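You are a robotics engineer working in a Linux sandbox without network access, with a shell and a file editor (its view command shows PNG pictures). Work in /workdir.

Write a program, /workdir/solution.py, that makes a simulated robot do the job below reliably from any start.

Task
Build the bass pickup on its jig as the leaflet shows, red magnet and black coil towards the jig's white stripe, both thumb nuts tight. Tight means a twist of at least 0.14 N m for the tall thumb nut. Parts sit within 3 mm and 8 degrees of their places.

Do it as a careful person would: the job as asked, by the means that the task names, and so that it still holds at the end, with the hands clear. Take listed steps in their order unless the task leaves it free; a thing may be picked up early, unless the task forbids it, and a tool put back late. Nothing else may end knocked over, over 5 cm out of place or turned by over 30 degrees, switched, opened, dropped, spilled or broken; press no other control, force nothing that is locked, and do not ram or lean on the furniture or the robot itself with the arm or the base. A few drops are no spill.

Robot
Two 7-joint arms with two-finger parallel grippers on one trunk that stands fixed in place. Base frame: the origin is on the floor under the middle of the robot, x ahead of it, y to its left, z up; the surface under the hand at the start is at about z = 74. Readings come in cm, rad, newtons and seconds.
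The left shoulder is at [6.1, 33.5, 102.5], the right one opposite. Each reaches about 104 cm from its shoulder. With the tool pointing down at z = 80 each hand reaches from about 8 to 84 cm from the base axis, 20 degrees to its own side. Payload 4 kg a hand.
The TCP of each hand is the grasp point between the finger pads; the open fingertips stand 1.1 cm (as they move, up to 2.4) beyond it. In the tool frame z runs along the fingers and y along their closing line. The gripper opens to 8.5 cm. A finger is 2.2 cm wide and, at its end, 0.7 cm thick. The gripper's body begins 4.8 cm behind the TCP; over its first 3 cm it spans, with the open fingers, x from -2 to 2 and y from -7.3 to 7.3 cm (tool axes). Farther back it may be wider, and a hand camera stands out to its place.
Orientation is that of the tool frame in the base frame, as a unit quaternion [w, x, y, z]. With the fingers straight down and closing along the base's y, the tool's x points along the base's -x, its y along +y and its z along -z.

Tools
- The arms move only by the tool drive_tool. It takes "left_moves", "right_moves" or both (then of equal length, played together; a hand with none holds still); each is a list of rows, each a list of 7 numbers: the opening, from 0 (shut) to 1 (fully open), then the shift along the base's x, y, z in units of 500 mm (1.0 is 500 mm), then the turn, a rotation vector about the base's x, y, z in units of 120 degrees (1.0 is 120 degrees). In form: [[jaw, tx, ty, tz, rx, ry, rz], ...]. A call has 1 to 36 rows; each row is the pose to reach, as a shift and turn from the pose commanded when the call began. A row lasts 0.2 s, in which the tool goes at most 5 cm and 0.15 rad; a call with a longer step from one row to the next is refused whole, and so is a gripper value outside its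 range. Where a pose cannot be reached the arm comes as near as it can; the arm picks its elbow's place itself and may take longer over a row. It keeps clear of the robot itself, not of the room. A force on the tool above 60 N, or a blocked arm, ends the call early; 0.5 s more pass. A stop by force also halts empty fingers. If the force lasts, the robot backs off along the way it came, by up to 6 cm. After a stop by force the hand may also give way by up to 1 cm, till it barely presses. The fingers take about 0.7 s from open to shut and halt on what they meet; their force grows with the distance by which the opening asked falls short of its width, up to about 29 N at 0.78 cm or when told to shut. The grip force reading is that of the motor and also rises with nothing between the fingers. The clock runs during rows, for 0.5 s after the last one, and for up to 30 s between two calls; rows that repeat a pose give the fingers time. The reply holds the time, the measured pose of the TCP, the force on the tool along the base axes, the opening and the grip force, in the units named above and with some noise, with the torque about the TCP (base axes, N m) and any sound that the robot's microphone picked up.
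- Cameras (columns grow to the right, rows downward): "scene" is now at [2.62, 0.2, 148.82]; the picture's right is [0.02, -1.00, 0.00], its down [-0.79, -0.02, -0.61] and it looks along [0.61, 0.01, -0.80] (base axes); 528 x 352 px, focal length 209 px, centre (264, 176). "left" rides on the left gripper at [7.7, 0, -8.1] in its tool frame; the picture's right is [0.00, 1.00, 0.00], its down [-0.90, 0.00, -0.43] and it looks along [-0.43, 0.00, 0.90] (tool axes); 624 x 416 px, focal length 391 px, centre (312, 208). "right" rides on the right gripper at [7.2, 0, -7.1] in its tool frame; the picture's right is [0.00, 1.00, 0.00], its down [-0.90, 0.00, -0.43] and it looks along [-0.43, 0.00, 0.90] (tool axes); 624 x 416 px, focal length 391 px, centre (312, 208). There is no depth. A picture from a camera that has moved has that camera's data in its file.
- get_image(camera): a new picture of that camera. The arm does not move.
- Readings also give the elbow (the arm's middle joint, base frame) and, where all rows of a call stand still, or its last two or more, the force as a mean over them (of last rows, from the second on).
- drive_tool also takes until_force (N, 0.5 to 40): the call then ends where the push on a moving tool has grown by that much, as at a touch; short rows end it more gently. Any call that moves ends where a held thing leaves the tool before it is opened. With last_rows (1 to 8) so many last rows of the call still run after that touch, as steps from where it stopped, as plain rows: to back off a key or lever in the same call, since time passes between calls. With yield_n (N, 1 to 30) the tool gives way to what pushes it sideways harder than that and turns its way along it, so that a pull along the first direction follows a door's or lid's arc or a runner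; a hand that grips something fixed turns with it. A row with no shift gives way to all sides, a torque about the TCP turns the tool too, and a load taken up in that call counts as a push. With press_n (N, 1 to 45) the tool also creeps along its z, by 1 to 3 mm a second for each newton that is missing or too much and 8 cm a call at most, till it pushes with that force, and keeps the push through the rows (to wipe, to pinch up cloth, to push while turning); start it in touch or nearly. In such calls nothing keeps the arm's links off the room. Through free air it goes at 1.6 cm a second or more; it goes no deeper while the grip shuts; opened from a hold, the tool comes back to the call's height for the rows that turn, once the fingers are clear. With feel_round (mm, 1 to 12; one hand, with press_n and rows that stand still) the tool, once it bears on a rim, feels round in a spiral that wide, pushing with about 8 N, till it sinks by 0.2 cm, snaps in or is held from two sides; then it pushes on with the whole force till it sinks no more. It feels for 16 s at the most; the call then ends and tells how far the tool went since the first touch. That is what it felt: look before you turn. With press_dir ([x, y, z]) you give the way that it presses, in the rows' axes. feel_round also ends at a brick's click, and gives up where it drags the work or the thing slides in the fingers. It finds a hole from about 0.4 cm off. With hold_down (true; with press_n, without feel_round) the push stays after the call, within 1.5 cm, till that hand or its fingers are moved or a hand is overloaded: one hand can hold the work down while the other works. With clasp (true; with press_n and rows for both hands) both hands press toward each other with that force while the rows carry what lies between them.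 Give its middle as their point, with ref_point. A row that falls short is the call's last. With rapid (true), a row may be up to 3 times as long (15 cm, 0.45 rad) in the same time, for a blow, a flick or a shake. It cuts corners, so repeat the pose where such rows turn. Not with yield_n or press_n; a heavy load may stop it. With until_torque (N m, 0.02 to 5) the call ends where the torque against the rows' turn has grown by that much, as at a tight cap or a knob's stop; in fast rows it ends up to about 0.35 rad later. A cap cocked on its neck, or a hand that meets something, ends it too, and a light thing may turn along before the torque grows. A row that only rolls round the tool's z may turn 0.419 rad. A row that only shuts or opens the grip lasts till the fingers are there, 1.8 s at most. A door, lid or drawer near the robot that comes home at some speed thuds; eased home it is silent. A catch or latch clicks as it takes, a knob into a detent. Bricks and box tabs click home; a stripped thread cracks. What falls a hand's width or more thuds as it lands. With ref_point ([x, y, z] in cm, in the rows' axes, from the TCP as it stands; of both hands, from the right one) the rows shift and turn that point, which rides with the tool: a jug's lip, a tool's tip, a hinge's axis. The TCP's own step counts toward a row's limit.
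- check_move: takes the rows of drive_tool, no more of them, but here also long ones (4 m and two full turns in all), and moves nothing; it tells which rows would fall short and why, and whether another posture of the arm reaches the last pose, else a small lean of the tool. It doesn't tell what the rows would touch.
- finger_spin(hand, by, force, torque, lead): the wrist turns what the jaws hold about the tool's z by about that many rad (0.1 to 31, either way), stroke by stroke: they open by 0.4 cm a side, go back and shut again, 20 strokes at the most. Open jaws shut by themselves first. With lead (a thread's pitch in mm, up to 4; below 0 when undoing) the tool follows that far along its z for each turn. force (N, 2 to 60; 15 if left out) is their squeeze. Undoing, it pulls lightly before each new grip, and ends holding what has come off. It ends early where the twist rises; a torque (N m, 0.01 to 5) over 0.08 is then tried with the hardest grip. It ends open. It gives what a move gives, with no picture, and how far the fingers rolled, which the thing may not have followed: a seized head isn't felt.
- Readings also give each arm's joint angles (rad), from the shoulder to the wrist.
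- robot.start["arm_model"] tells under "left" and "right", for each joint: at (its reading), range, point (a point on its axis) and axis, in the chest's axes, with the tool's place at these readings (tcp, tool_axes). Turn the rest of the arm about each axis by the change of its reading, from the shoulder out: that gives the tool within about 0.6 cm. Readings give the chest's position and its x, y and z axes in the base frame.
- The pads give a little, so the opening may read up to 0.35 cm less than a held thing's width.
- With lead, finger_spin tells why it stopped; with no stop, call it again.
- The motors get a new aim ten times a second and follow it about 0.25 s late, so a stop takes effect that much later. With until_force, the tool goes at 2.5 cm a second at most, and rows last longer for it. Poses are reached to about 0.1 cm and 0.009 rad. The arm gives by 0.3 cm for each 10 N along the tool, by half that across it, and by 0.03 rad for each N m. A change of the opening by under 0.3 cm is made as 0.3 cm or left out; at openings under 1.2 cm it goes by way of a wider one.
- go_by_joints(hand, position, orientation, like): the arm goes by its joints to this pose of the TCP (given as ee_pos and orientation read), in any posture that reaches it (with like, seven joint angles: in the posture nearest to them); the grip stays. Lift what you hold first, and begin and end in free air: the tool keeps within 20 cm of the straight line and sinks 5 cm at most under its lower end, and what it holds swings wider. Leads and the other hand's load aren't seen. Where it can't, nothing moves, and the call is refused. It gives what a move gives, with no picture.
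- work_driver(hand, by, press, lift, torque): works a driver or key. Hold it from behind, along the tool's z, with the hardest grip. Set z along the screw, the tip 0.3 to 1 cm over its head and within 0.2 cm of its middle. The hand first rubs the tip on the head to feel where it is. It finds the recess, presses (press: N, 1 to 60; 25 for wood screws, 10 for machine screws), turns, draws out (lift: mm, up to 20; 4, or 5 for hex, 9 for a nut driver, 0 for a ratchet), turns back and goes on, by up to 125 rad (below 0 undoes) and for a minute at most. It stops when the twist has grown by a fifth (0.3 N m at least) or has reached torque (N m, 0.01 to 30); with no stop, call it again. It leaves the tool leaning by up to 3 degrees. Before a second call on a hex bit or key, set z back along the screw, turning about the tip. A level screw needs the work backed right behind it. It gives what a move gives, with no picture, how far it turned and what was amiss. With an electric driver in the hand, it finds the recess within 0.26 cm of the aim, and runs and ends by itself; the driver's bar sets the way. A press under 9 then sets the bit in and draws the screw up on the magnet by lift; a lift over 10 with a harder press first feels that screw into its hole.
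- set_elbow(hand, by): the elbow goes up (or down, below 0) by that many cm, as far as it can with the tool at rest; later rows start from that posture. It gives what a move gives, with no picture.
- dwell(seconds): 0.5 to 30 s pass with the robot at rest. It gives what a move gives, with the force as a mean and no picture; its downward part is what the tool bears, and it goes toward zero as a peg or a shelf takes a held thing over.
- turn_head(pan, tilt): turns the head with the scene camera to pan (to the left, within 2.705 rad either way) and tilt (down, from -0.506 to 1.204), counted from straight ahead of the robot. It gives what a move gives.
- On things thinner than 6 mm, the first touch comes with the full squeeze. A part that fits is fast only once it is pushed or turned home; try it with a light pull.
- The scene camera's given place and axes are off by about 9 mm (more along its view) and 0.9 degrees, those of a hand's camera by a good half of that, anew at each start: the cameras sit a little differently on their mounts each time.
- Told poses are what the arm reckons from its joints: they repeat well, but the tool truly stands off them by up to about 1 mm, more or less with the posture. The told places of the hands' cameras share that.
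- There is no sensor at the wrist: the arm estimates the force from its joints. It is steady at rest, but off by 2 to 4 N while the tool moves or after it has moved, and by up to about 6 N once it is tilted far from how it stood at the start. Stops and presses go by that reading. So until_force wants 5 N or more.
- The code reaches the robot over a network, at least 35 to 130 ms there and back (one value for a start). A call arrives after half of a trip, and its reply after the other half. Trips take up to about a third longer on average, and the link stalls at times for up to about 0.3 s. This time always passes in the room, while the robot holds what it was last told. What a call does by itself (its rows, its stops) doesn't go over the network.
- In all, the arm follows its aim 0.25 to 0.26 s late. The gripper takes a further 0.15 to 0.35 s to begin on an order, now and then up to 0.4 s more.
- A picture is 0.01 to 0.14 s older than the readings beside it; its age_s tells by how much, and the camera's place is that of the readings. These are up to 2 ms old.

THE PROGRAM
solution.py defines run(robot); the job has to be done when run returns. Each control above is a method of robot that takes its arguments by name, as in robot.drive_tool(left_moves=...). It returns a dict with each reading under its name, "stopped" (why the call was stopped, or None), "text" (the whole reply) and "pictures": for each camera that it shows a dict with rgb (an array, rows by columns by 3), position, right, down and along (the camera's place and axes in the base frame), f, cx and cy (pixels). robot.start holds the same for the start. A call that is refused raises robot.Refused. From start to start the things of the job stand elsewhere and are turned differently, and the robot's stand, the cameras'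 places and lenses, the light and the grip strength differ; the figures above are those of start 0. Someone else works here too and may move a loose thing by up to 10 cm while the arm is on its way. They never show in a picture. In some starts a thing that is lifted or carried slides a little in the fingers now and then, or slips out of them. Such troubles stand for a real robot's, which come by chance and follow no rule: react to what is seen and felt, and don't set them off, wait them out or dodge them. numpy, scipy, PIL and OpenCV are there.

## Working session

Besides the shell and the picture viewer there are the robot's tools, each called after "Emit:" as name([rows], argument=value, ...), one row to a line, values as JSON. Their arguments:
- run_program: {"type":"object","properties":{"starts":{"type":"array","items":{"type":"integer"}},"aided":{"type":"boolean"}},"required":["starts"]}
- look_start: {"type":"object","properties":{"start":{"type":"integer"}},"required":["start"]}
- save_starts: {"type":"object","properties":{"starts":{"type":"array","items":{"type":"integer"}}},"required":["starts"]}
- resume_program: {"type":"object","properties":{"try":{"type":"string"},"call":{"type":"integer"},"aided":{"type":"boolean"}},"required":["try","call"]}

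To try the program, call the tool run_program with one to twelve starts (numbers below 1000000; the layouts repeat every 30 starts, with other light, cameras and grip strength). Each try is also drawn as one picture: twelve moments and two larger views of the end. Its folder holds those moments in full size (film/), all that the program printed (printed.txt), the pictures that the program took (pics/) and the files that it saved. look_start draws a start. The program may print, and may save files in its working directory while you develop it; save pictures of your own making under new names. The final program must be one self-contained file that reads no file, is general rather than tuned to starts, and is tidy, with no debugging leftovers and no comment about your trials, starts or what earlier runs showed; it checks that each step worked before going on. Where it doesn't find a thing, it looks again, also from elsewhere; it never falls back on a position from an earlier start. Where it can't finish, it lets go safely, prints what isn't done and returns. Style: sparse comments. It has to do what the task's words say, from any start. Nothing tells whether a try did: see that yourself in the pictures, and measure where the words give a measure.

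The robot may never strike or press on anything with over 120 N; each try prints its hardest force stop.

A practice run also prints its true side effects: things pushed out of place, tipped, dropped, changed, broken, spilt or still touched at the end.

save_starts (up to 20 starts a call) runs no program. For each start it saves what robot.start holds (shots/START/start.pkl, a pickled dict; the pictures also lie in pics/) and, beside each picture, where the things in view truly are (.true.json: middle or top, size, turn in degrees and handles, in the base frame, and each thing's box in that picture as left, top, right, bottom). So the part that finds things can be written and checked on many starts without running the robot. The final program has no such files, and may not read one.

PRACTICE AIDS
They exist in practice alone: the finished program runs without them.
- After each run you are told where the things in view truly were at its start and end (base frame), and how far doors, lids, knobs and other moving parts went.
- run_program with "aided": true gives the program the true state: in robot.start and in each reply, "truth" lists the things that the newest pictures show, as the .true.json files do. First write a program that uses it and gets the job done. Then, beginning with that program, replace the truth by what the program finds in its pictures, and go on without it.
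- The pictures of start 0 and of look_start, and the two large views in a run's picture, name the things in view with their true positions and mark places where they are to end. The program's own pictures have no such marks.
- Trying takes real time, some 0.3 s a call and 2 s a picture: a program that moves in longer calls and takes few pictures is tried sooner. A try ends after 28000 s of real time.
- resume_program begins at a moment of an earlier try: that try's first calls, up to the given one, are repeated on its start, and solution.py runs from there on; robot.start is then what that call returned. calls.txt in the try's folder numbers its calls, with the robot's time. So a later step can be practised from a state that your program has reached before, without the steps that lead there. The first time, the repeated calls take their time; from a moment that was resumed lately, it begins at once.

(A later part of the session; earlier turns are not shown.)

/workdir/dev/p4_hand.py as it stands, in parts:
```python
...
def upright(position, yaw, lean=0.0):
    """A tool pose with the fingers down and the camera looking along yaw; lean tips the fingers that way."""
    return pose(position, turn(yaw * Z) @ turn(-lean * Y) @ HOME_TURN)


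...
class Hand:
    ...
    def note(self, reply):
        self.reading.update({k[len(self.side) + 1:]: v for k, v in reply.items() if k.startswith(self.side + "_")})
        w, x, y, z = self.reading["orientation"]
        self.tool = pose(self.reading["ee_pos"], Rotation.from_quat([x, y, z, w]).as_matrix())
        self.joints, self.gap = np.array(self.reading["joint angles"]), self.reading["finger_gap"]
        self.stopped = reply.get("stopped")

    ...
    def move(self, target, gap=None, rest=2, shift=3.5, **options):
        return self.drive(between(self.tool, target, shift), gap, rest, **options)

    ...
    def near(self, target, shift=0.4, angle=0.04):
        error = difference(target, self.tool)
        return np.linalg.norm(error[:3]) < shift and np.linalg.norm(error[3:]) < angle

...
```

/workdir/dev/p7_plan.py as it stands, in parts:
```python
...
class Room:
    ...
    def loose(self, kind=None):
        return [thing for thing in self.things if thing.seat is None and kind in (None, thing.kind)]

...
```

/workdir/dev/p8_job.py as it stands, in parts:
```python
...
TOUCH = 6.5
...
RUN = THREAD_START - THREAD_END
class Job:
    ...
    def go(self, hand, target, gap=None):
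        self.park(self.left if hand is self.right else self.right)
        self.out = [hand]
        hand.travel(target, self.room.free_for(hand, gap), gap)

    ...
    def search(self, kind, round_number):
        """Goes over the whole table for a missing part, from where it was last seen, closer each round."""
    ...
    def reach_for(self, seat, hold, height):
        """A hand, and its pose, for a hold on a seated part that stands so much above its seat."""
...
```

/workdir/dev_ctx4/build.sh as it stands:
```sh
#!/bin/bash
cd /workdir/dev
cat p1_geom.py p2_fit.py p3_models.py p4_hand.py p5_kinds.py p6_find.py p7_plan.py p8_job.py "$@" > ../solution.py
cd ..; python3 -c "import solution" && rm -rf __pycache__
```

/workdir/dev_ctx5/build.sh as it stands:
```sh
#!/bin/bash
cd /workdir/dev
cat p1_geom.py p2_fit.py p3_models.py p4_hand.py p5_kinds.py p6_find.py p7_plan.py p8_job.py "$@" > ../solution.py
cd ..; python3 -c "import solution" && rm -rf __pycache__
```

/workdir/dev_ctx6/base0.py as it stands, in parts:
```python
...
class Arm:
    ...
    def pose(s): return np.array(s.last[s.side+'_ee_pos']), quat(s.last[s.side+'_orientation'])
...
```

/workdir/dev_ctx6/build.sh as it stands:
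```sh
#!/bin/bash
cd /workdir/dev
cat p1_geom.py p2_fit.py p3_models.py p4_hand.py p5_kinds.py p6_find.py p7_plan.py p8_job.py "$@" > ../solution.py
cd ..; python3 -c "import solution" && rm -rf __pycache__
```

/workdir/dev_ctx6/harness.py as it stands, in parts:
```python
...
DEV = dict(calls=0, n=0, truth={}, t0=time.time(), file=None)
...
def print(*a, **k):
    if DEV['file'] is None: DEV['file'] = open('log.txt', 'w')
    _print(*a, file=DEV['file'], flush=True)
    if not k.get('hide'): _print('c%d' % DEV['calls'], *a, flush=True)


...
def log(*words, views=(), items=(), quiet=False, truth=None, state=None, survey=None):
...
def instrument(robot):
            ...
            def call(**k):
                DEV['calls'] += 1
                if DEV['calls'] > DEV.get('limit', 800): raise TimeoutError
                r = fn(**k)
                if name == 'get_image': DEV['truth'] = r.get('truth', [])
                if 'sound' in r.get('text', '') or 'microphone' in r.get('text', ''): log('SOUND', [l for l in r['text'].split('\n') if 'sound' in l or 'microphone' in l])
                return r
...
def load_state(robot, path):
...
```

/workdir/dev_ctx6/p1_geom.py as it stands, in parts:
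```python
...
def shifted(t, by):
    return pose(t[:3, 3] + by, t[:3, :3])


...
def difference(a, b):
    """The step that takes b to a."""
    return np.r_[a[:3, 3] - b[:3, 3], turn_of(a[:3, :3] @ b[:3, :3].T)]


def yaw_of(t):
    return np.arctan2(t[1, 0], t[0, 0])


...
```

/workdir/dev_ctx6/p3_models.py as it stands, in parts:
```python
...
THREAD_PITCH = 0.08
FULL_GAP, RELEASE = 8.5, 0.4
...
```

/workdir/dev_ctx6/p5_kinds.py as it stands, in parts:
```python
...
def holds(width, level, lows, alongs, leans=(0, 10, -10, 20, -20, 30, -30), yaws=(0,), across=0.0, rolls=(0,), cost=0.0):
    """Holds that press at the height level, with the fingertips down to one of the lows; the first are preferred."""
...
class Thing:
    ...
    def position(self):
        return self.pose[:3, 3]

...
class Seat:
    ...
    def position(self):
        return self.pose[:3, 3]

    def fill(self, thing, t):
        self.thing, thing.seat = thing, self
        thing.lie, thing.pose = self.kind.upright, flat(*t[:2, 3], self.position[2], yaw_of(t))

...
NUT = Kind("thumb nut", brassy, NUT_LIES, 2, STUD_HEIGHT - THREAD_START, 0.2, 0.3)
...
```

```bash
cd /workdir
for s in 5 120; do echo == $s; grep -n -A200 "PLAN thumb nut.*seat" runs/029_start$s/log.txt | grep -v "base \|error\| load " | cut -c1-230 | tail -62; done
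```

```text
== 5
235:c349 PLAN thumb nut [36.   -6.   73.92] seat right 0.00 0.00 1.96 3.76 0.00 
236-c354 inspect thumb nut [0.65] 0.56 [-0.08 0.09 0.02|0.001 0.001 0.000]  T[[[36.00 -5.90 76.30] -12.00 0]] <o094=c352> <o095=c354>
237-c355 descended [0.08 0.09 0.01|-0.006 -0.000 0.000] False 3.80 
238-c357 gripped 1.96 1.96 23.40 [0.50 1.30 1.90] 
245-c363 descent False 0.03 0.00 [ 0.02 -0.01  0.   -0.   -0.  ] [-0.70 1.80 2.50] 
246-c369 sits thumb nut 0.67 2.00 [ 0.02  0.05 -0.01] -0.02 -0.01 0.00 jig 0.70 [ 0.01 -0.01 -0.02] 
247-c369 check True  T[[[56.60 0.40 78.40] -12.00 0]] <o098=c367> <o099=c369>
248-c369 PLAN thumb nut [ 80.11 -34.24  73.94] turn right 1.23 -44.00 1.96 3.76 0.00 
249-c369 via clearing right False None [21.65 -37.38 -4.13|0.598 -0.498 0.138] 
250-c374 inspect thumb nut [0.57] 0.55 [0.01 0.04 -0.00|0.000 -0.000 -0.003]  T[[[80.20 -34.20 74.80] -2.00 82]] <o100=c372> <o101=c374>
251-c375 descended [0.03 0.07 0.01|0.003 0.003 -0.005] False 3.80 
252-c376 gripped 1.96 1.96 23.80 [-1.30 1.80 0.40] 
254-c379 held  <o102=c379>
255-c381 set down False [-0.01 -0.04 -0.08|0.000 -0.000 -0.002] [0.80 1.00 3.20] 
256:c383 PLAN thumb nut [ 44.   -12.    73.92] seat right 0.01 0.00 1.96 3.76 0.00 
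257-c387 inspect thumb nut [0.69] 0.64 [-0.01 0.01 0.01|0.002 0.000 -0.000]  T[[[44.10 -12.00 76.30] 79.00 0]] <o103=c385> <o104=c387>
258-c388 descended [0.01 -0.03 0.03|0.001 0.004 0.005] False 3.72 
259-c389 gripped 2.00 1.96 23.40 [-1.00 0.50 1.50] 
266-c395 descent False 0.01 0.00 [-0.02  0.02  0.    0.    0.  ] [-1.30 0.80 3.70] 
267-c401 sits thumb nut 0.64 2.00 [ 0.05 -0.04  0.03] 0.02 0.03 0.00 jig 0.70 [-0.01  0.05 -0.03] 
268-c401 check True  T[[[56.60 -12.40 78.40] 49.00 0]] <o107=c399> <o108=c401>
269-c405 spun None 0.20 [0.06 -0.05 -0.15|-0.005 0.011 2.964] 2.96 
270-c408 spun None 0.40 [-0.04 -0.12 -0.12|0.009 -0.003 -0.002] 2.96 
271-c411 spun None 0.51 [-0.02 -0.02 0.01|-0.003 -0.003 1.092] 2.96 
272-c414 spun the grip shut on nothing 0.55 [-0.07 -0.09 1.11|0.003 0.003 0.562] 0.00 
273-c418 spun the grip shut on nothing 0.58 [-0.27 -0.41 1.33|0.008 0.003 -1.713] 0.00 
274-c422 spun the grip shut on nothing 0.71 [-0.14 -0.09 1.12|-0.002 -0.005 0.019] 0.00 
275-c426 spun the grip shut on nothing 0.77 [-0.08 -0.33 1.33|-0.007 -0.000 -1.226] 0.00 
276-c431 sits thumb nut 0.60 1.84 [ 0.08 -0.03 -0.39] -0.39 -0.38 0.00 jig 0.70 [-0.   -0.   -0.02] 
277-c431 tightened None True -0.39  T[[[56.60 0.40 77.90] -85.00 0]]
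278-a thumb nut does not come tight; looking again
279-c438 board [54.77 16.94 73.91] 0.67 1.43 
280-c438 board [ 57.55 -30.15  73.93] 0.86 0.12 
281-c438 sits thumb nut 0.64 2.93 [ 0.05 -0.   -0.43] -0.43 -0.43 0.00 jig 0.75 [-0.01  0.   -0.04] 
282-c438 sits thumb nut 0.68 1.69 [0.04 0.   0.05] 0.05 0.05 0.00 jig 0.75 [-0.01  0.   -0.04] 
283-c438 looked again [56.49  0.42 74.92] [0 0 0 0 0 0 0 0]  <o109=c434> <o110=c436> <o111=c438>
284-c442 spun the grip shut on nothing 0.54 [-0.00 -0.33 1.19|-0.005 0.000 -0.909] 0.00 
285-c446 spun the grip shut on nothing 0.58 [-0.63 -0.46 1.27|0.004 0.010 -2.183] 0.00 
286-c450 spun the grip shut on nothing 0.62 [-0.18 -0.19 1.28|0.011 0.017 -1.992] 0.00 
287-c454 spun it turns too hard, or the strokes slip, at about 0.21 N m 0.67 [-0.01 -0.13 -0.34|0.010 0.004 -1.438] 3.04 
288-c459 sits thumb nut 0.52 1.73 [ 0.08 -0.04 -0.36] -0.36 -0.36 0.00 jig 0.72 [-0.03  0.   -0.06] 
289-c459 tightened True True -0.36  T[[[56.60 0.40 77.90] -105.00 0]]
290-c463 spun None 0.20 [-0.04 0.06 -0.04|0.009 0.000 -2.973] 2.96 
291-c466 spun None 0.40 [-0.08 0.06 -0.06|-0.011 -0.011 -0.004] 2.96 
292-c469 spun it turns too hard, or the strokes slip, at about 0.21 N m 0.48 [-0.07 0.05 0.05|0.010 -0.004 2.248] 2.96 
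293-c474 sits thumb nut 0.64 2.00 [ 0.04 -0.05 -0.49] -0.49 -0.48 0.00 jig 0.69 [-0.   -0.    0.06] 
294-c474 tightened True True -0.49  T[[[56.60 -12.40 77.90] 26.00 0]]
295-c478 spun the twist at the wrist rose to the torque asked for 0.58 [0.06 -0.12 0.03|-0.000 0.007 -1.361] 2.96 
296-c483 sits thumb nut 0.54 1.75 [ 0.09 -0.07 -0.33] -0.33 -0.32 0.00 jig 0.69 [-0.03  0.01 -0.04] 
297-c483 tightened True True -0.33  T[[[56.60 0.40 77.90] -104.00 0]]
298-The pickup is built.
299-real time 1985 s, cpu 107 s
== 120
271-c394 check True  T[[[66.60 0.40 78.40] 48.00 0]] <o103=c392> <o104=c394>
272-c394 PLAN thumb nut [ 49.43 -39.04  73.97] aside right 0.99 0.00 1.96 3.76 0.00 
273-c398 inspect thumb nut [0.58] 0.57 [0.01 -0.03 -0.00|0.000 0.000 -0.000]  T[[[49.50 -39.10 74.80] -100.00 82]] <o105=c396> <o106=c398>
274-c399 descended [0.02 -0.05 0.03|0.008 0.001 -0.002] False 3.79 
275-c400 gripped 1.96 1.96 24.40 [0.60 -1.70 0.40] 
276-c404 set down False [-0.05 0.04 0.04|-0.001 0.001 0.003] [0.10 -1.10 1.20] 
277-c406 PLAN thumb nut [ 54.   -12.    73.97] turn right 0.42 -44.00 1.96 3.76 0.00 
278-c406 via clearing right False None [-6.07 -0.87 4.04|0.775 0.001 0.002] 
279-c408 swing 
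280-c413 inspect thumb nut [0.58] 0.57 [0.03 0.03 0.01|0.001 0.000 0.009]  T[[[54.00 -11.90 74.80] 12.00 82]] <o107=c411> <o108=c413>
281-c414 descended [-0.03 -0.00 0.04|-0.000 -0.002 0.004] False 3.77 
282-c415 gripped 1.96 1.96 23.50 [0.90 0.30 -1.70] 
283-c417 slip stopped in row 5 (right hand): the held thing left the tool; the commanded pose is now the measured one 0.00 [ 54.02 -13.37  80.6 ] 
284-the thumb nut slipped out of the fingers; looking again
285-c424 board [68.62 18.3  73.97] 0.91 0.13 
286-c424 board [ 69.68 -30.14  73.96] 0.82 0.89 
287-c424 sits thumb nut 0.12 2.09 [ 0.23 -0.17 -0.42] -0.43 -0.42 0.00 jig 0.79 [ 0.   -0.02  0.02] 
288-c424 candidate thumb nut 1 0.56 0.42 [ 53.89 -13.39  73.98] 
289-c424 sits thumb nut 0.66 1.68 [0.05 0.01 0.  ] -0.00 0.00 0.00 jig 0.79 [ 0.   -0.02  0.02] 
290-c424 looked again [54.02 -9.78 74.97] [0 0 0 0 0 0 0 0]  <o109=c420> <o110=c422> <o111=c424>
291-c424 PLAN thumb nut [ 53.89 -13.39  73.98] turn right 1.23 -44.00 1.96 3.76 0.00 
292-c428 inspect thumb nut [0.60] 0.58 [0.04 0.05 0.00|-0.000 0.000 0.001]  T[[[53.90 -13.30 74.80] 15.00 81]] <o112=c426> <o113=c428>
293-c429 descended [0.00 -0.00 0.01|-0.000 -0.002 0.001] False 3.77 
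294-c430 gripped 2.00 1.96 23.70 [0.20 0.50 -1.90] 
296-c433 held  <o114=c433>
297-c435 set down False [0.00 0.01 -0.07|-0.003 0.004 0.002] [-2.70 -1.80 4.60] 
298:c437 PLAN thumb nut [ 54.   -12.    73.97] seat right 0.01 0.00 1.96 3.76 0.00 
299-c441 inspect thumb nut [0.66] 0.57 [0.01 -0.04 0.01|0.000 0.000 -0.000]  T[[[54.00 -12.00 76.30] 68.00 0]] <o115=c439> <o116=c441>
300-c442 descended [-0.05 -0.06 -0.01|0.001 0.000 0.002] False 3.72 
301-c443 gripped 1.96 1.96 24.30 [-0.60 -1.60 1.30] 
311-c451 descent False 0.02 0.00 [ 0.01  0.01  0.    0.   -0.  ] [-0.70 -1.50 3.70] 
312-c457 sits thumb nut 0.59 2.00 [ 0.04 -0.05  0.01] 0.01 0.01 0.00 jig 0.73 [-0.01  0.02 -0.02] 
313-c457 check True  T[[[66.60 -12.40 78.40] 38.00 0]] <o120=c455> <o121=c457>
314-c461 spun None 0.20 [-0.06 -0.08 -0.02|-0.011 0.002 2.963] 3.04 
315-c464 spun None 0.40 [-0.07 -0.12 -0.05|-0.002 -0.007 0.159] 2.95 
316-c467 spun None 0.51 [-0.11 -0.18 0.15|0.004 -0.009 0.605] 2.95 
317-c470 spun the grip shut on nothing 0.57 [-0.06 0.00 1.47|-0.004 0.000 2.838] 0.00 
318-c474 spun the grip shut on nothing 0.71 [0.07 -0.12 1.55|0.006 0.002 -0.361] 0.00 
319-c478 spun None 0.87 [-0.08 -0.09 0.36|0.004 -0.009 -2.376] 2.95 
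320-c481 spun None 1.04 [-0.05 -0.12 0.33|-0.012 0.006 -0.849] 2.95 
321-c486 sits thumb nut 0.59 1.97 [ 0.    0.03 -0.43] -0.44 -0.43 0.00 jig 0.76 [-0.03 -0.06  0.  ] 
322-c486 tightened None True -0.43  T[[[66.60 0.40 77.90] -34.00 0]]
323-a thumb nut does not come tight; looking again
324-c495 board [68.62 18.3  73.97] 0.72 1.40 
325-c495 board [ 69.68 -30.14  73.96] 0.87 0.15 
326-c495 sits thumb nut 0.65 2.84 [ 0.04  0.   -0.46] -0.46 -0.46 0.00 jig 0.75 [-0.03 -0.   -0.01] 
327-c495 sits thumb nut 0.70 1.54 [ 0.09 -0.03  0.03] 0.03 0.04 0.00 jig 0.75 [-0.03 -0.   -0.01] 
328-c495 looked again [66.58  0.43 74.97] [0 0 0 0 0 0 0 0]  <o122=c490> <o123=c493> <o124=c495>
329-c499 spun None 0.68 [-0.12 -0.18 0.17|0.010 0.008 -3.137] 2.95 
330-c502 spun the twist at the wrist rose to the torque asked for 0.76 [-0.04 -0.15 -0.06|0.009 -0.002 2.574] 2.95 
331-c507 sits thumb nut 0.59 2.00 [ 0.04  0.01 -0.49] -0.50 -0.49 0.00 jig 0.63 [ 0.03 -0.05 -0.01] 
332-c507 tightened True True -0.49  T[[[66.60 0.40 77.90] -35.00 0]]
333-c511 spun None 0.20 [-0.08 0.03 -0.16|0.009 -0.014 -2.804] 2.95 
334-c514 spun None 0.40 [-0.08 0.06 -0.14|0.001 0.004 0.002] 2.95 
335-c517 spun it turns too hard, or the strokes slip, at about 0.21 N m 0.48 [-0.12 0.05 -0.01|-0.009 -0.004 2.249] 2.95 
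336-c522 sits thumb nut 0.64 2.00 [ 0.07 -0.08 -0.39] -0.39 -0.38 0.00 jig 0.72 [-0.03  0.   -0.02] 
337-c522 tightened True True -0.39  T[[[66.60 -12.40 77.90] 13.00 0]]
338-c526 spun the twist at the wrist rose to the torque asked for 0.60 [-0.09 -0.15 -0.06|0.005 0.004 -0.255] 2.95 
339-c531 sits thumb nut 0.58 2.00 [ 0.02  0.01 -0.5 ] -0.50 -0.50 0.00 jig 0.65 [ 0.03 -0.02  0.01] 
340-c531 tightened True True -0.50  T[[[66.60 0.40 77.90] -34.00 0]]
341-The pickup is built.
342-real time 2352 s, cpu 131 s
```

```bash
cd /workdir; awk -F'[c ]' '{n=$2+0} n>=315 && n<=450' runs/029_start149/log.txt | grep -v "base \|error\| load \|board\|sits" | cut -c1-200 | head -70; grep -h "spun" runs/029*/log.txt | sed 's/^c[0-9]* spun //; s/ [0-9.]* \[.*//' | sed 's/[0-9]\.[0-9]* rad/X rad/' | sort | uniq -c
```

```text
c318 check True  T[[[61.70 -6.00 77.00] 90.00 0]] <o084=c316> <o085=c318>
c318 PLAN thumb nut [ 51.02 -26.56  74.27] turn left 1.16 -44.00 1.96 3.76 0.00 
c323 inspect thumb nut [0.58] 0.57 [0.09 0.07 0.20|-0.018 -0.060 0.015]  T[[[51.00 -26.50 75.20] 169.00 94]] <o086=c321> <o087=c323>
c324 descended [0.06 -0.03 0.04|-0.002 -0.001 -0.003] False 3.80 
c325 gripped 2.00 1.96 26.70 [0.80 0.40 -0.20] 
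c326 via clearing left True None [-1.19 14.75 1.99|1.872 0.513 -1.537] 
c328 swing 
c332 set down True [0.01 0.07 -0.03|0.008 -0.004 -0.002] [-0.40 0.10 1.50] 
c335 via clearing left False None [-0.02 -0.64 0.60|0.017 -0.089 -0.051] 
c338 via clearing left False None [5.02 3.80 0.05|0.001 -0.007 -2.270] 
c340 swing 
c345 looked again [ 51.02 -26.56  74.97] [0 0 0 0 0 0 0 0]  <o088=c338> <o089=c343> <o090=c345>
c351 looked again [ 48.   -10.    74.97] [0 0 0 0 0 0 0 0]  <o091=c347> <o092=c349> <o093=c351>
c357 looked again [ 46.   -20.    74.97] [0 0 0 0 0 0 0 0]  <o094=c353> <o095=c355> <o096=c357>
c357 PLAN thumb nut [ 46.   -20.02  73.99] seat right 0.00 0.00 1.96 3.76 0.00 
c357 via clearing left False None [-14.91 56.53 8.29|0.165 0.321 0.926] 
c363 inspect thumb nut [0.63] 0.61 [0.05 -0.01 -0.02|-0.000 -0.000 -0.000]  T[[[46.00 -20.10 76.30] 43.00 0]] <o097=c361> <o098=c363>
c364 descended [0.06 -0.03 0.05|-0.004 -0.000 -0.001] False 3.80 
c365 gripped 2.00 1.96 26.70 [-1.20 0.60 2.00] 
c371 descent False -0.03 0.00 [ 0.02  0.03  0.   -0.   -0.  ] [-0.20 -0.60 2.00] 
c377 check True  T[[[61.60 0.40 78.40] 74.00 0]] <o101=c375> <o102=c377>
c377 PLAN thumb nut [ 72.07 -40.04  74.74] turn right 1.61 -38.00 1.96 3.76 0.00 
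c381 inspect thumb nut [0.58] 0.56 [0.01 -0.04 0.00|0.000 0.010 -0.011]  T[[[72.10 -40.10 75.60] -2.00 81]] <o103=c379> <o104=c381>
c382 descended [-0.08 0.01 -0.02|0.000 -0.004 0.004] False 3.80 
c383 gripped 2.00 1.96 26.50 [1.10 -1.50 0.30] 
c384 via clearing right True None [-21.57 31.53 1.06|-1.084 1.121 1.305] 
c386 swing 
c387 via clearing right True None [-0.91 11.12 -12.95|0.582 1.328 -0.621] 
c389 swing 
c390 via clearing right True None [-4.42 -0.43 -13.00|0.581 1.326 -0.621] 
c392 swing 
c393 via clearing right True None [-2.15 -0.26 -12.96|0.581 1.326 -0.621] 
c395 swing 
c401 via clearing right False None [5.43 3.72 6.58|-0.462 0.562 1.399] 
c403 swing 
c410 candidate thumb nut 1 0.57 0.42 [ 50.77 -18.96  73.98] 
c410 looked again [ 53.06 -19.2   74.97] [0 0 0 0 0 0 0 0]  <o105=c406> <o106=c408> <o107=c410>
c410 PLAN thumb nut [ 50.77 -18.96  73.98] turn left 1.09 -44.00 1.96 3.76 0.00 
c415 inspect thumb nut [0.55] 0.53 [-0.05 0.04 0.01|-0.000 -0.000 0.001]  T[[[50.80 -19.00 74.80] 51.00 82]] <o108=c413> <o109=c415>
c416 descended [-0.03 0.03 0.06|-0.003 0.002 -0.005] False 3.80 
c417 gripped 1.96 1.96 27.10 [0.40 0.10 0.00] 
c419 via clearing left True None [-0.66 0.14 0.02|0.144 -0.097 -0.283] 
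c423 via clearing left True None [8.16 11.07 -3.77|0.003 -0.000 -3.138] 
c425 swing 
c428 set down True [0.01 0.03 -0.09|-0.001 -0.004 -0.003] [-0.40 -0.20 2.70] 
c437 looked again [ 50.77 -18.96  74.97] [0 0 0 0 0 0 0 0]  <o110=c432> <o111=c435> <o112=c437>
c443 looked again [ 44.   -16.    74.97] [0 0 0 0 0 0 0 0]  <o113=c439> <o114=c441> <o115=c443>
c449 looked again [50.   -4.   74.97] [0 0 0 0 0 0 0 0]  <o116=c445> <o117=c447> <o118=c449>
c449 PLAN thumb nut [50.06 -3.96 73.99] seat right 0.01 0.00 1.96 3.76 0.00 
     57 None
      1 it turns too hard, or the strokes slip, at about 0.17 N m
      1 it turns too hard, or the strokes slip, at about 0.18 N m
      3 it turns too hard, or the strokes slip, at about 0.21 N m
      2 it turns too hard, or the strokes slip, at about 0.23 N m
      1 it turns too hard, or the strokes slip, at about 0.24 N m
      9 the grip shut on nothing
     30 the twist at the wrist rose to the torque asked for
```

```bash
cd /workdir; sed -n '402,428p' runs/029_start5/calls.txt | cut -c1-330; ls runs/029_start5/film runs/029_start5 | grep -v "^o[0-9]" | head -40; for s in 139 141 142 143 145 146 147 149 128 137; do echo "== $s"; grep "spun" runs/029_start$s/log.txt | cut -c1-130; done
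```

```text
402 764.7 s drive_tool
403 767.5 s drive_tool
404 768.7 s drive_tool
405 830.5 s finger_spin
406 831.7 s drive_tool
407 832.9 s drive_tool
408 903.0 s finger_spin
409 904.2 s drive_tool
410 905.4 s drive_tool
411 970.6 s finger_spin
412 971.9 s drive_tool
413 973.0 s drive_tool
414 1006.3 s finger_spin
415 1010.0 s drive_tool
416 1012.7 s drive_tool
417 1013.9 s drive_tool
418 1037.6 s finger_spin
419 1041.8 s drive_tool
420 1044.5 s drive_tool
421 1045.7 s drive_tool
422 1114.5 s finger_spin
423 1115.7 s drive_tool
424 1118.5 s drive_tool
425 1119.7 s drive_tool
426 1158.7 s finger_spin
427 1161.2 s drive_tool
428 1163.4 s drive_tool
runs/029_start5:
calls.txt
film
film.png
log.txt
pics
printed.txt
solution.py
states
survey2.pkl
views

runs/029_start5/film:
00_0s.png
01_39s.png
02_91s.png
03_164s.png
04_232s.png
05_330s.png
06_467s.png
07_643s.png
08_971s.png
09_1177s.png
10_1396s.png
11_1579s.png
== 139
c416 spun None 0.20 [0.01 -0.06 -0.30|-0.014 -0.006 2.965] 3.07 
c419 spun None 0.40 [-0.00 -0.05 -0.05|0.003 -0.001 -0.008] 2.94 
c422 spun it turns too hard, or the strokes slip, at about 0.17 N m 0.48 [-0.02 -0.08 -0.12|0.001 0.006 2.805] 2.94 
c425 spun the twist at the wrist rose to the torque asked for 0.56 [0.05 -0.10 -0.33|0.003 0.007 -0.325] 3.04 
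c434 spun None 0.21 [-0.05 -0.06 -0.09|0.009 -0.008 2.439] 2.94 
c437 spun None 0.41 [-0.07 -0.05 -0.12|0.004 -0.006 -0.012] 2.94 
c440 spun the twist at the wrist rose to the torque asked for 0.49 [-0.05 -0.03 0.04|0.017 -0.002 2.821] 2.94 
c449 spun the twist at the wrist rose to the torque asked for 0.61 [-0.02 -0.08 0.03|-0.002 0.004 -0.562] 3.01 
== 141
c427 spun None 0.20 [-0.08 -0.11 -0.09|0.003 0.001 2.783] 3.04 
c430 spun None 0.40 [-0.03 -0.12 -0.08|-0.011 -0.006 -0.008] 2.97 
c433 spun the twist at the wrist rose to the torque asked for 0.49 [-0.03 -0.14 -0.08|0.004 -0.005 2.690] 2.97 
c442 spun None 0.20 [-0.07 -0.02 -0.03|-0.000 -0.009 3.137] 3.04 
c445 spun None 0.40 [-0.10 0.04 0.02|-0.012 -0.006 -0.004] 2.97 
c448 spun the twist at the wrist rose to the torque asked for 0.49 [-0.22 0.03 0.01|0.003 -0.000 3.076] 2.97 
c457 spun the twist at the wrist rose to the torque asked for 0.56 [0.03 -0.13 0.08|0.002 0.001 -0.457] 3.04 
== 142
c399 spun None 0.20 [-0.07 -0.12 -0.20|-0.014 -0.003 2.797] 2.97 
c402 spun None 0.40 [-0.09 -0.09 -0.14|-0.003 -0.013 0.170] 2.97 
c405 spun it turns too hard, or the strokes slip, at about 0.18 N m 0.48 [-0.07 -0.10 -0.04|0.005 0.010 2.576] 2.97 
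c408 spun it turns too hard, or the strokes slip, at about 0.23 N m 0.54 [-0.07 -0.13 -0.40|0.002 0.000 -1.142] 3.04 
c417 spun None 0.20 [-0.05 0.03 -0.11|0.018 0.012 -2.978] 2.97 
c420 spun None 0.40 [-0.01 0.07 -0.14|0.006 -0.002 0.165] 2.97 
c423 spun the twist at the wrist rose to the torque asked for 0.49 [-0.11 0.06 -0.04|-0.008 0.004 2.366] 2.97 
c432 spun the twist at the wrist rose to the torque asked for 0.58 [-0.10 -0.15 -0.01|0.004 -0.005 -0.585] 2.97 
== 143
c421 spun None 0.20 [-0.03 -0.11 -0.23|0.002 -0.005 2.799] 2.97 
c424 spun None 0.40 [-0.06 -0.13 -0.05|0.005 0.003 -0.008] 2.97 
c427 spun the twist at the wrist rose to the torque asked for 0.50 [-0.11 -0.06 0.07|0.005 -0.012 1.302] 2.97 
c436 spun None 0.20 [-0.11 0.01 -0.09|-0.012 -0.012 -2.968] 2.97 
c439 spun None 0.40 [-0.09 0.02 -0.21|-0.001 -0.008 -0.012] 2.97 
c442 spun it turns too hard, or the strokes slip, at about 0.23 N m 0.49 [-0.13 -0.05 -0.04|0.014 -0.008 1.384] 2.97 
c451 spun the twist at the wrist rose to the torque asked for 0.57 [-0.05 -0.15 0.04|-0.000 0.006 -0.802] 2.97 
== 145
c421 spun None 0.21 [-0.05 -0.05 -0.17|-0.016 0.002 2.618] 2.97 
c424 spun None 0.41 [-0.06 -0.05 -0.17|-0.001 -0.008 -0.012] 2.97 
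c427 spun the twist at the wrist rose to the torque asked for 0.53 [-0.04 -0.10 -0.01|0.007 -0.012 2.423] 2.97 
c436 spun None 0.20 [-0.03 0.05 -0.14|0.013 -0.013 -3.134] 3.04 
c439 spun None 0.40 [-0.02 0.02 -0.22|0.008 -0.012 -0.002] 2.97 
c442 spun the twist at the wrist rose to the torque asked for 0.51 [-0.12 0.01 -0.01|0.004 0.002 0.279] 2.97 
c454 spun None 0.62 [-0.09 -0.00 -0.06|0.004 -0.008 -1.790] 2.97 
c457 spun None 0.76 [-0.10 -0.09 0.03|0.000 0.005 -1.729] 2.97 
c460 spun None 0.86 [-0.03 -0.10 0.04|-0.006 -0.004 1.953] 2.97 
c463 spun the twist at the wrist rose to the torque asked for 0.98 [-0.06 -0.07 0.06|0.003 0.008 0.813] 2.97 
== 146
c402 spun None 0.20 [-0.06 -0.11 -0.14|0.010 -0.016 3.139] 3.02 
c405 spun None 0.40 [-0.07 -0.07 -0.23|0.008 0.006 -0.011] 2.95 
c408 spun the twist at the wrist rose to the torque asked for 0.49 [-0.16 -0.13 -0.06|-0.003 -0.017 -2.834] 2.95 
c417 spun None 0.20 [-0.21 0.02 -0.11|0.009 -0.020 -2.801] 2.95 
c420 spun None 0.40 [-0.13 -0.03 -0.09|0.016 -0.001 -0.002] 2.95 
c423 spun the twist at the wrist rose to the torque asked for 0.48 [-0.10 0.03 -0.04|0.001 0.013 -3.101] 2.95 
c432 spun the twist at the wrist rose to the torque asked for 0.52 [-0.03 -0.04 0.06|-0.003 0.001 -0.076] 2.95 
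== 147
c399 spun None 0.21 [-0.10 -0.12 -0.17|0.004 -0.001 2.617] 2.97 
c402 spun None 0.41 [0.02 -0.07 -0.29|-0.005 0.005 -0.000] 2.97 
c405 spun the twist at the wrist rose to the torque asked for 0.49 [-0.06 -0.07 0.01|0.010 0.010 2.863] 2.97 
c414 spun None 0.20 [-0.10 0.03 -0.04|0.013 -0.006 -3.134] 2.97 
c417 spun None 0.40 [-0.12 0.03 -0.24|0.000 -0.006 -0.000] 2.97 
c420 spun the twist at the wrist rose to the torque asked for 0.50 [-0.11 0.05 0.03|0.013 -0.013 1.375] 2.97 
c429 spun the twist at the wrist rose to the torque asked for 0.61 [-0.07 -0.12 0.02|0.002 0.005 -0.764] 2.97 
== 149
c472 spun None 0.20 [-0.07 -0.12 -0.15|-0.013 -0.008 2.965] 2.96 
c475 spun None 0.40 [-0.07 -0.14 -0.14|0.008 -0.012 -0.006] 2.96 
c478 spun the twist at the wrist rose to the torque asked for 0.52 [0.00 -0.13 -0.46|-0.007 -0.013 2.591] 3.04 
c487 spun None 0.20 [-0.09 -0.04 -0.03|0.021 0.003 -2.959] 2.96 
c490 spun None 0.40 [-0.11 -0.06 -0.06|0.005 0.011 -0.002] 2.96 
c493 spun the twist at the wrist rose to the torque asked for 0.49 [-0.05 -0.04 0.01|0.005 0.000 2.367] 2.96 
c502 spun it turns too hard, or the strokes slip, at about 0.24 N m 0.62 [-0.05 -0.17 0.01|-0.001 0.002 1.180] 2.96 
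== 128
c429 spun None 0.20 [-0.11 -0.15 -0.16|0.006 0.008 2.778] 2.97 
c432 spun None 0.40 [-0.09 -0.10 -0.16|-0.008 -0.002 -0.008] 2.97 
c435 spun the twist at the wrist rose to the torque asked for 0.49 [-0.04 -0.07 -0.10|0.013 0.027 2.935] 2.97 
c444 spun None 0.20 [-0.03 0.04 -0.02|0.000 0.015 -2.973] 2.97 
c447 spun None 0.40 [-0.07 0.07 -0.06|0.001 0.006 0.000] 2.97 
c450 spun the twist at the wrist rose to the torque asked for 0.49 [-0.12 0.06 0.01|0.015 -0.002 3.007] 2.97 
c459 spun the twist at the wrist rose to the torque asked for 0.56 [-0.03 -0.11 -0.02|0.001 -0.002 -0.544] 2.97 
== 137
c417 spun None 0.20 [-0.05 -0.04 -0.15|-0.009 -0.004 3.134] 2.96 
c420 spun None 0.40 [-0.10 -0.08 -0.15|0.005 0.004 -0.178] 2.96 
c423 spun None 0.50 [-0.15 -0.01 -0.05|-0.008 -0.005 1.729] 2.96 
c426 spun the twist at the wrist rose to the torque asked for 0.52 [-0.30 -0.18 0.20|-0.013 -0.002 -1.772] 2.96 
c439 spun None 0.20 [-0.10 0.07 -0.08|-0.009 -0.009 -2.983] 2.96 
c442 spun None 0.40 [-0.11 0.05 -0.14|0.009 -0.011 0.181] 2.96 
c445 spun the twist at the wrist rose to the torque asked for 0.49 [-0.14 0.02 0.05|-0.001 -0.013 3.105] 2.96 
c454 spun the twist at the wrist rose to the torque asked for 0.56 [-0.02 0.00 0.03|-0.003 0.001 -0.207] 2.93 
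```

```bash
cd /workdir; cat > /tmp/nuts.py <<'E'
import re,glob
for f in sorted(glob.glob('/workdir/runs/02[5679]_start*/log.txt')):
    L=open(f).read().split('\n'); start={}; out={}; last=[]; prev=''
    for l in L:
        m=re.search(r'T\[\[\[([\d.-]+) ([\d.-]+) ([\d.-]+)\] ([\d.-]+)',l)
        if ' check True' in l and 'thumb nut' in prev and m: start[round(float(m[2]))]=float(m[4]); out[round(float(m[2]))]=[]
        if ' spun ' in l:
            t=re.search(r'about ([\d.]+)',l); last.append('ask' if 'asked' in l else t[1] if t else 'air' if 'nothing' in l else '-')
        if ' tightened ' in l and m:
            k=min(start,key=lambda k:abs(k-float(m[2]))); out[k].append('%s:%d z%s'%(','.join(last),(start[k]-float(m[4])+120)%360-120,m[3])); last=[]
        prev=l
    g=[float(l.split()[4]) for l in L if ' gripped ' in l]
    if out: print(f.split('/')[3],'F%.0f'%g[-1],' | '.join('  '.join(v) for v in out.values()))
E
python3 /tmp/nuts.py
```

```text
025_start1 F42 -,-,ask:73 z77.90  ask:73 z77.90 | -,-,ask:35 z77.90
026_start61 F41 -,-,ask:53 z77.90  ask:52 z77.90 | -,-,ask:33 z77.90
026_start62 F22 -,-,0.20:47 z77.90  ask:49 z77.90 | -,-,0.22:28 z77.90
026_start65 F39 -,-,ask:60 z77.90  ask:57 z77.90 | -,-,ask:32 z77.90
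026_start67 F44 -,-,ask:53 z77.90  ask:53 z77.90 | -,-,ask:35 z77.90
026_start69 F19 
026_start84 F41 -,-,ask:53 z77.90  ask:53 z77.90 | -,-,ask:34 z77.90
027_start100 F34 -,-,-,ask:78 z77.90  ask:78 z77.90 | -,-,ask:35 z77.90
027_start106 F29 -,-,0.19:54 z77.90  -,ask:56 z77.90 | -,-,ask:30 z77.90
027_start110 F28 -,-,-,-,0.24:73 z77.90  ask:73 z77.90 | -,-,-,-,0.23:42 z77.90
027_start118 F27 -,-,0.24:38 z77.90  ask:38 z77.90 | -,-,ask:31 z77.90
027_start90 F37 -,-,ask:55 z77.90  ask:58 z77.90 | -,-,-,ask:36 z77.90
027_start96 F31 -,-,0.20:54 z77.90  ask:55 z77.90 | -,-,ask:33 z77.90
027_start99 F44 -,-,ask:49 z77.90  ask:44 z77.90 | -,-,ask:33 z77.90
029_start120 F24 -,-,-,air,air,-,-:82 z77.90  -,ask:83 z77.90  ask:82 z77.90 | -,-,0.21:25 z77.90
029_start128 F36 -,-,ask:67 z77.90  ask:67 z77.90 | -,-,ask:34 z77.90
029_start137 F41 -,-,-,ask:80 z77.90  ask:78 z77.90 | -,-,ask:32 z77.90
029_start139 F21 -,-,0.17,ask:171 z77.90  ask:169 z77.90 | -,-,ask:13 z77.90
029_start141 F39 -,-,ask:59 z77.90  ask:59 z77.90 | -,-,ask:37 z77.90
029_start142 F25 -,-,0.18,0.23:135 z77.90  ask:135 z77.90 | -,-,ask:27 z77.90
029_start143 F30 -,-,ask:69 z77.90  ask:69 z77.90 | -,-,0.23:31 z77.90
029_start145 F30 -,-,ask:81 z77.90  -,-,-,ask:81 z77.90 | -,-,ask:32 z77.90
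029_start146 F42 -,-,ask:33 z77.90  ask:40 z77.90 | -,-,ask:38 z77.90
029_start147 F32 -,-,ask:64 z77.90  ask:64 z77.90 | -,-,ask:33 z77.90
029_start149 F26 -,-,ask:104 z77.90  0.24:104 z77.90 | -,-,ask:27 z77.90
029_start5 F23 -,-,-,air,air,air,air:73 z77.90  air,air,air,0.21:93 z77.90  ask:92 z77.90 | -,-,0.21:23 z77.90
```

```bash
cd /workdir; cat > dev/exp4.py <<'E'


def run(robot):
    instrument(robot)
    job = load_state(robot, '/workdir/runs/029_start5/states/383.pkl')
    hand = job.right; hand.note(robot.start); hand.jaw = hand.gap / FULL_GAP
    nut = job.room.loose(NUT)[0]; job.seats[-1].fill(nut, job.seats[-1].pose)
    def yaws():
        robot.get_image(camera='right'); t = list(DEV['truth'])
        return [(x['centre'][1], x['centre'][2], x['yaw']) for x in t if 'thumb' in x['name']]
    hold = NUT.upright.holds[0]
    for k, seat in enumerate(job.seats[-2:] * 2):
        done = 0.4 if k == 0 else 0 if k == 1 else RUN
        for force, torque in ([(15, .25)] * 2 if k == 1 else []) + ([(60, t) for t in (0.07, 0.1, 0.14, 0.18, 0.22, 0.26)] if k < 2 else [(60, .25), (60, .3)]):
            hand, tool = job.reach_for(seat, hold.tool, 0)
            tool[2, 3] = seat.position[2] + hold.tool[2, 3] - min(done, RUN)
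            if not hand.near(tool, 0.6, 4): job.go(hand, shifted(tool, 2.5 * Z), hold.width + 1.6)
            else: tool = pose(tool[:3, 3], upright((0, 0, 0), yaw_of(hand.tool) + np.pi)[:3, :3])
            hand.move(tool, shift=0.3, until_force=TOUCH); hand.move(tool, shift=0.3, until_force=TOUCH)
            r = hand.call(robot.finger_spin, hand=hand.side, by=20 if done < .44 else 4, force=force, torque=torque, lead=0.8); hand.jaw = hand.gap / FULL_GAP
            done += THREAD_PITCH * r['fingers rolled'] / (2 * np.pi)
            print(k, force, torque, hand.stopped, r['fingers rolled'], difference(hand.tool, tool)[:3], yaws(), r['text'][r['text'].index('strokes'):][:200].replace('\n', ' | '))
        hand.move(shifted(hand.tool, 4 * Z), shift=0.5)
        print('up', yaws())
E
dev/build.sh harness.py exp4.py
```

```text
(no output)
```

Emit:
resume_program(try="runs/029_start5", call=408, aided=true)

```text
start 5: the program ran to its end; ended at 1496 s after 85 calls; force stops 0; side effects: none; picture: runs/030_start5/film.png
truly, at the start (base frame, cm): brass base plate middle [46.3, 23.7, 76.4], turned 141.0 degrees; red bar magnet middle [44.1, 15.0, 75.3], turned -77.0 degrees; black coil middle [71.6, -22.9, 74.7], turned 78.0 degrees; pole piece middle [49.5, -13.4, 75.2], turned -178.0 degrees; pole piece middle [58.5, -30.8, 76.0], turned 154.0 degrees; pole piece middle [44.6, -6.4, 75.2], turned -67.0 degrees; pole piece middle [61.2, -27.1, 76.0], turned -174.0 degrees; blue bar magnet middle [71.0, 17.1, 74.5], turned 61.0 degrees; cream coil middle [66.8, -9.6, 74.7], turned 120.0 degrees; pole piece middle [68.3, -0.3, 75.2], turned -57.0 degrees; pole piece middle [62.6, 4.1, 75.2], turned 79.0 degrees; pole piece middle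 [62.2, 1.3, 75.2], turned -164.0 degrees; pickup cover middle [42.5, 1.8, 75.6], turned 11.0 degrees; tall thumb nut middle [36.2, -6.5, 74.8], turned 157.0 degrees; tall thumb nut middle [80.2, -34.2, 74.8], turned -2.0 degrees; pole piece board middle [57.6, -30.2, 74.8], turned -93.0 degrees
truly, at the end (base frame, cm): brass base plate middle [56.5, -5.9, 76.8], turned 90.0 degrees; red bar magnet middle [55.4, -5.9, 75.9], turned -90.0 degrees; black coil middle [55.4, -6.0, 77.1], turned 90.0 degrees; pole piece middle [57.7, -7.0, 77.6], turned -114.0 degrees; pole piece middle [55.4, -7.0, 77.6], turned -124.0 degrees; pole piece middle [57.7, -8.9, 77.6], turned -11.0 degrees; pole piece middle [55.4, -5.1, 77.6], turned -101.0 degrees; blue bar magnet middle [57.7, -6.0, 75.9], turned -90.0 degrees; cream coil middle [57.7, -6.0, 77.1], turned -90.0 degrees; pole piece middle [55.4, -3.2, 77.6], turned 11.0 degrees; pole piece middle [57.7, -5.1, 77.6], turned 124.0 degrees; pole piece middle [57.7, -3.2, 77.6], turned -110.0 degrees; pole piece middle [55.4, -8.9, 77.6], turned -34.0 degrees; pickup cover middle [56.6, -6.1, 77.0], turned 90.0 degrees; tall thumb nut middle [56.6, 0.4, 77.9], turned -83.0 degrees; tall thumb nut middle [56.6, -12.4, 77.9], turned 13.0 degrees
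ed: the twist at the wrist rose to the torque asked for
c395 0 60 0.14 the twist at the wrist rose to the torque asked for 0.035 [ 0.01  0.01 -0.01] [(0.4, 77.9, -38.0), (-12.4, 78.4, 49.0)] strokes: 2 | stopped: the twist at the wrist rose to the torque asked for
c399 0 60 0.18 None 3.997 [0.02 0.01 0.15] [(0.4, 77.9, -83.0), (-12.4, 78.4, 49.0)] strokes: 2
c403 0 60 0.22 the grip shut on nothing 1.239 [ 0.5  -0.19  1.49] [(0.4, 77.9, -83.0), (-12.4, 78.4, 49.0)] strokes: 2 | stopped: the grip shut on nothing
c408 0 60 0.26 the grip shut on nothing 3.316 [ 0.14 -0.03  1.51] [(0.4, 77.9, -83.0), (-12.4, 78.4, 49.0)] strokes: 2 | stopped: the grip shut on nothing
c410 up [(0.4, 77.9, -83.0), (-12.4, 78.4, 49.0)]
c415 1 15 0.25 None 15.533 [-0.06  0.03 -0.18] [(0.4, 77.9, -83.0), (-12.4, 78.2, -117.0)] strokes: 6
c419 1 15 0.25 None 15.708 [ 0.01  0.01 -0.14] [(0.4, 77.9, -83.0), (-12.4, 78.0, 65.0)] strokes: 6
c423 1 60 0.07 the twist at the wrist rose to the torque asked for 6.301 [ 0.03  0.04 -0.02] [(0.4, 77.9, -83.0), (-12.4, 77.9, 54.0)] strokes: 5 | stopped: the twist at the wrist rose to the torque asked for
c427 1 60 0.1 the twist at the wrist rose to the torque asked for 0.035 [ 0.02 -0.    0.02] [(0.4, 77.9, -83.0), (-12.4, 77.9, 39.0)] strokes: 2 | stopped: the twist at the wrist rose to the torque asked for
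c431 1 60 0.14 the twist at the wrist rose to the torque asked for 0.035 [ 0.04 -0.    0.05] [(0.4, 77.9, -83.0), (-12.4, 77.9, 31.0)] strokes: 2 | stopped: the twist at the wrist rose to the torque asked for
c435 1 60 0.18 the twist at the wrist rose to the torque asked for 0.035 [-0.01 -0.02 -0.03] [(0.4, 77.9, -83.0), (-12.4, 77.9, 25.0)] strokes: 2 | stopped: the twist at the wrist rose to the torque asked for
c439 1 60 0.22 None 3.997 [-0.03 -0.01  0.12] [(0.4, 77.9, -83.0), (-12.4, 77.9, 21.0)] strokes: 3
c443 1 60 0.26 None 3.997 [-0.03 -0.03  0.01] [(0.4, 77.9, -83.0), (-12.4, 77.9, 18.0)] strokes: 3
c445 up [(0.4, 77.9, -83.0), (-12.4, 77.9, 18.0)]
c451 2 60 0.25 None 3.997 [-0.04 -0.12  0.02] [(0.4, 77.9, -83.0), (-12.4, 77.9, 18.0)] strokes: 3
c455 2 60 0.3 None 3.997 [-0.11 -0.03  0.09] [(0.4, 77.9, -83.0), (-12.4, 77.9, 18.0)] strokes: 3
c457 up [(0.4, 77.9, -83.0), (-12.4, 77.9, 18.0)]
c462 3 60 0.25 None 3.997 [ 0.02 -0.07  0.06] [(0.4, 77.9, -83.0), (-12.4, 77.9, 15.0)] strokes: 3
c466 3 60 0.3 None 3.997 [-0.04  0.09  0.04] [(0.4, 77.9, -83.0), (-12.4, 77.9, 13.0)] strokes: 3
c468 up [(0.4, 77.9, -83.0), (-12.4, 77.9, 13.0)]
```

```bash
cd /workdir; cut -c1-220 runs/030_start5/printed.txt | head -4; ls runs/030_start5/pics | head -40
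```

```text
c387 0 60 0.07 the twist at the wrist rose to the torque asked for 5.62 [-0.03 -0.07 -0.03] [(0.4, 77.9, -16.0), (-12.4, 78.4, 49.0)] strokes: 4 | stopped: the twist at the wrist rose to the torque asked for
c391 0 60 0.1 the twist at the wrist rose to the torque asked for 0.052 [-0.02 -0.01  0.04] [(0.4, 77.9, -28.0), (-12.4, 78.4, 49.0)] strokes: 2 | stopped: the twist at the wrist rose to the torque asked for
c395 0 60 0.14 the twist at the wrist rose to the torque asked for 0.035 [ 0.01  0.01 -0.01] [(0.4, 77.9, -38.0), (-12.4, 78.4, 49.0)] strokes: 2 | stopped: the twist at the wrist rose to the torque asked for
c399 0 60 0.18 None 3.997 [0.02 0.01 0.15] [(0.4, 77.9, -83.0), (-12.4, 78.4, 49.0)] strokes: 2
460_right.json
460_right.png
465_right.json
465_right.png
469_right.json
469_right.png
473_right.json
473_right.png
478_right.json
478_right.png
483_right.json
483_right.png
485_right.json
485_right.png
491_right.json
491_right.png
496_right.json
496_right.png
500_right.json
500_right.png
505_right.json
505_right.png
509_right.json
509_right.png
513_right.json
513_right.png
517_right.json
517_right.png
522_right.json
522_right.png
524_right.json
524_right.png
530_right.json
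530_right.png
534_right.json
534_right.png
536_right.json
536_right.png
542_right.json
542_right.png
```

```bash
cd /workdir; for f in runs/02[79]_start*; do awk -v f=$f '/ PLAN /{p=$0} /via clearing [a-z]* True/{print substr(f,6) ": " substr(p,1,80) " || " substr($0,1,90)}' $f/log.txt; done | cut -c1-200; echo; grep -c "swing" runs/029*/log.txt | tr '\n' ' '; grep -h " slip " runs/02[5679]*/log.txt | cut -c1-40,110-200
```

```text
027_start96: c298 PLAN pole piece [ 56.84 -20.24  74.02] turn right 1.08 -48.00 0.94 2.74 0.0 || c308 via clearing right True None [-1.60 9.40 -0.36|-0.899 1.595 1.595] 
029_start139: c120 PLAN black coil [ 47.52 -16.38  74.46] seat right 1.02 0.00 2.15 3.95 0.00  || c130 via clearing right True None [10.37 9.60 4.21|0.069 0.525 0.262] 
029_start149: c318 PLAN thumb nut [ 51.02 -26.56  74.27] turn left 1.16 -44.00 1.96 3.76 0.00  || c326 via clearing left True None [-1.19 14.75 1.99|1.872 0.513 -1.537] 
029_start149: c377 PLAN thumb nut [ 72.07 -40.04  74.74] turn right 1.61 -38.00 1.96 3.76 0.00 || c384 via clearing right True None [-21.57 31.53 1.06|-1.084 1.121 1.305] 
029_start149: c377 PLAN thumb nut [ 72.07 -40.04  74.74] turn right 1.61 -38.00 1.96 3.76 0.00 || c387 via clearing right True None [-0.91 11.12 -12.95|0.582 1.328 -0.621] 
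029_start149: c377 PLAN thumb nut [ 72.07 -40.04  74.74] turn right 1.61 -38.00 1.96 3.76 0.00 || c390 via clearing right True None [-4.42 -0.43 -13.00|0.581 1.326 -0.621] 
029_start149: c377 PLAN thumb nut [ 72.07 -40.04  74.74] turn right 1.61 -38.00 1.96 3.76 0.00 || c393 via clearing right True None [-2.15 -0.26 -12.96|0.581 1.326 -0.621] 
029_start149: c410 PLAN thumb nut [ 50.77 -18.96  73.98] turn left 1.09 -44.00 1.96 3.76 0.00  || c419 via clearing left True None [-0.66 0.14 0.02|0.144 -0.097 -0.283] 
029_start149: c410 PLAN thumb nut [ 50.77 -18.96  73.98] turn left 1.09 -44.00 1.96 3.76 0.00  || c423 via clearing left True None [8.16 11.07 -3.77|0.003 -0.000 -3.138] 

runs/029_start120/log.txt:3 runs/029_start128/log.txt:2 runs/029_start137/log.txt:2 runs/029_start139/log.txt:3 runs/029_start141/log.txt:2 runs/029_start142/log.txt:1 runs/029_start143/log.txt:1 runs/029_start145/log.txt:2 runs/029_start146/log.txt:1 runs/029_start147/log.txt:2 runs/029_start149/log.txt:8 runs/029_start5/log.txt:1 c118 slip stopped in row 6 (right hand): one 0.00 [39.6  -6.74 82.96] 
c360 slip stopped in row 10 (right hand)d one 2.19 [47.51  4.34 82.73] 
c420 slip stopped in row 6 (right hand): one 0.00 [ 44.09 -15.99  81.91] 
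c487 slip stopped in row 5 (right hand): one 0.00 [44.14 -5.86 81.87] 
c1014 slip stopped in row 23 (right handed one 0.21 [62.2  -7.99 84.79] 
c90 slip stopped in row 5 (right hand): one 0.00 [71.17 -2.34 83.14] 
c167 slip stopped in row 8 (right hand): one 0.00 [64.71 -7.24 82.02] 
c417 slip stopped in row 5 (right hand): one 0.00 [ 54.02 -13.37  80.6 ] 
```

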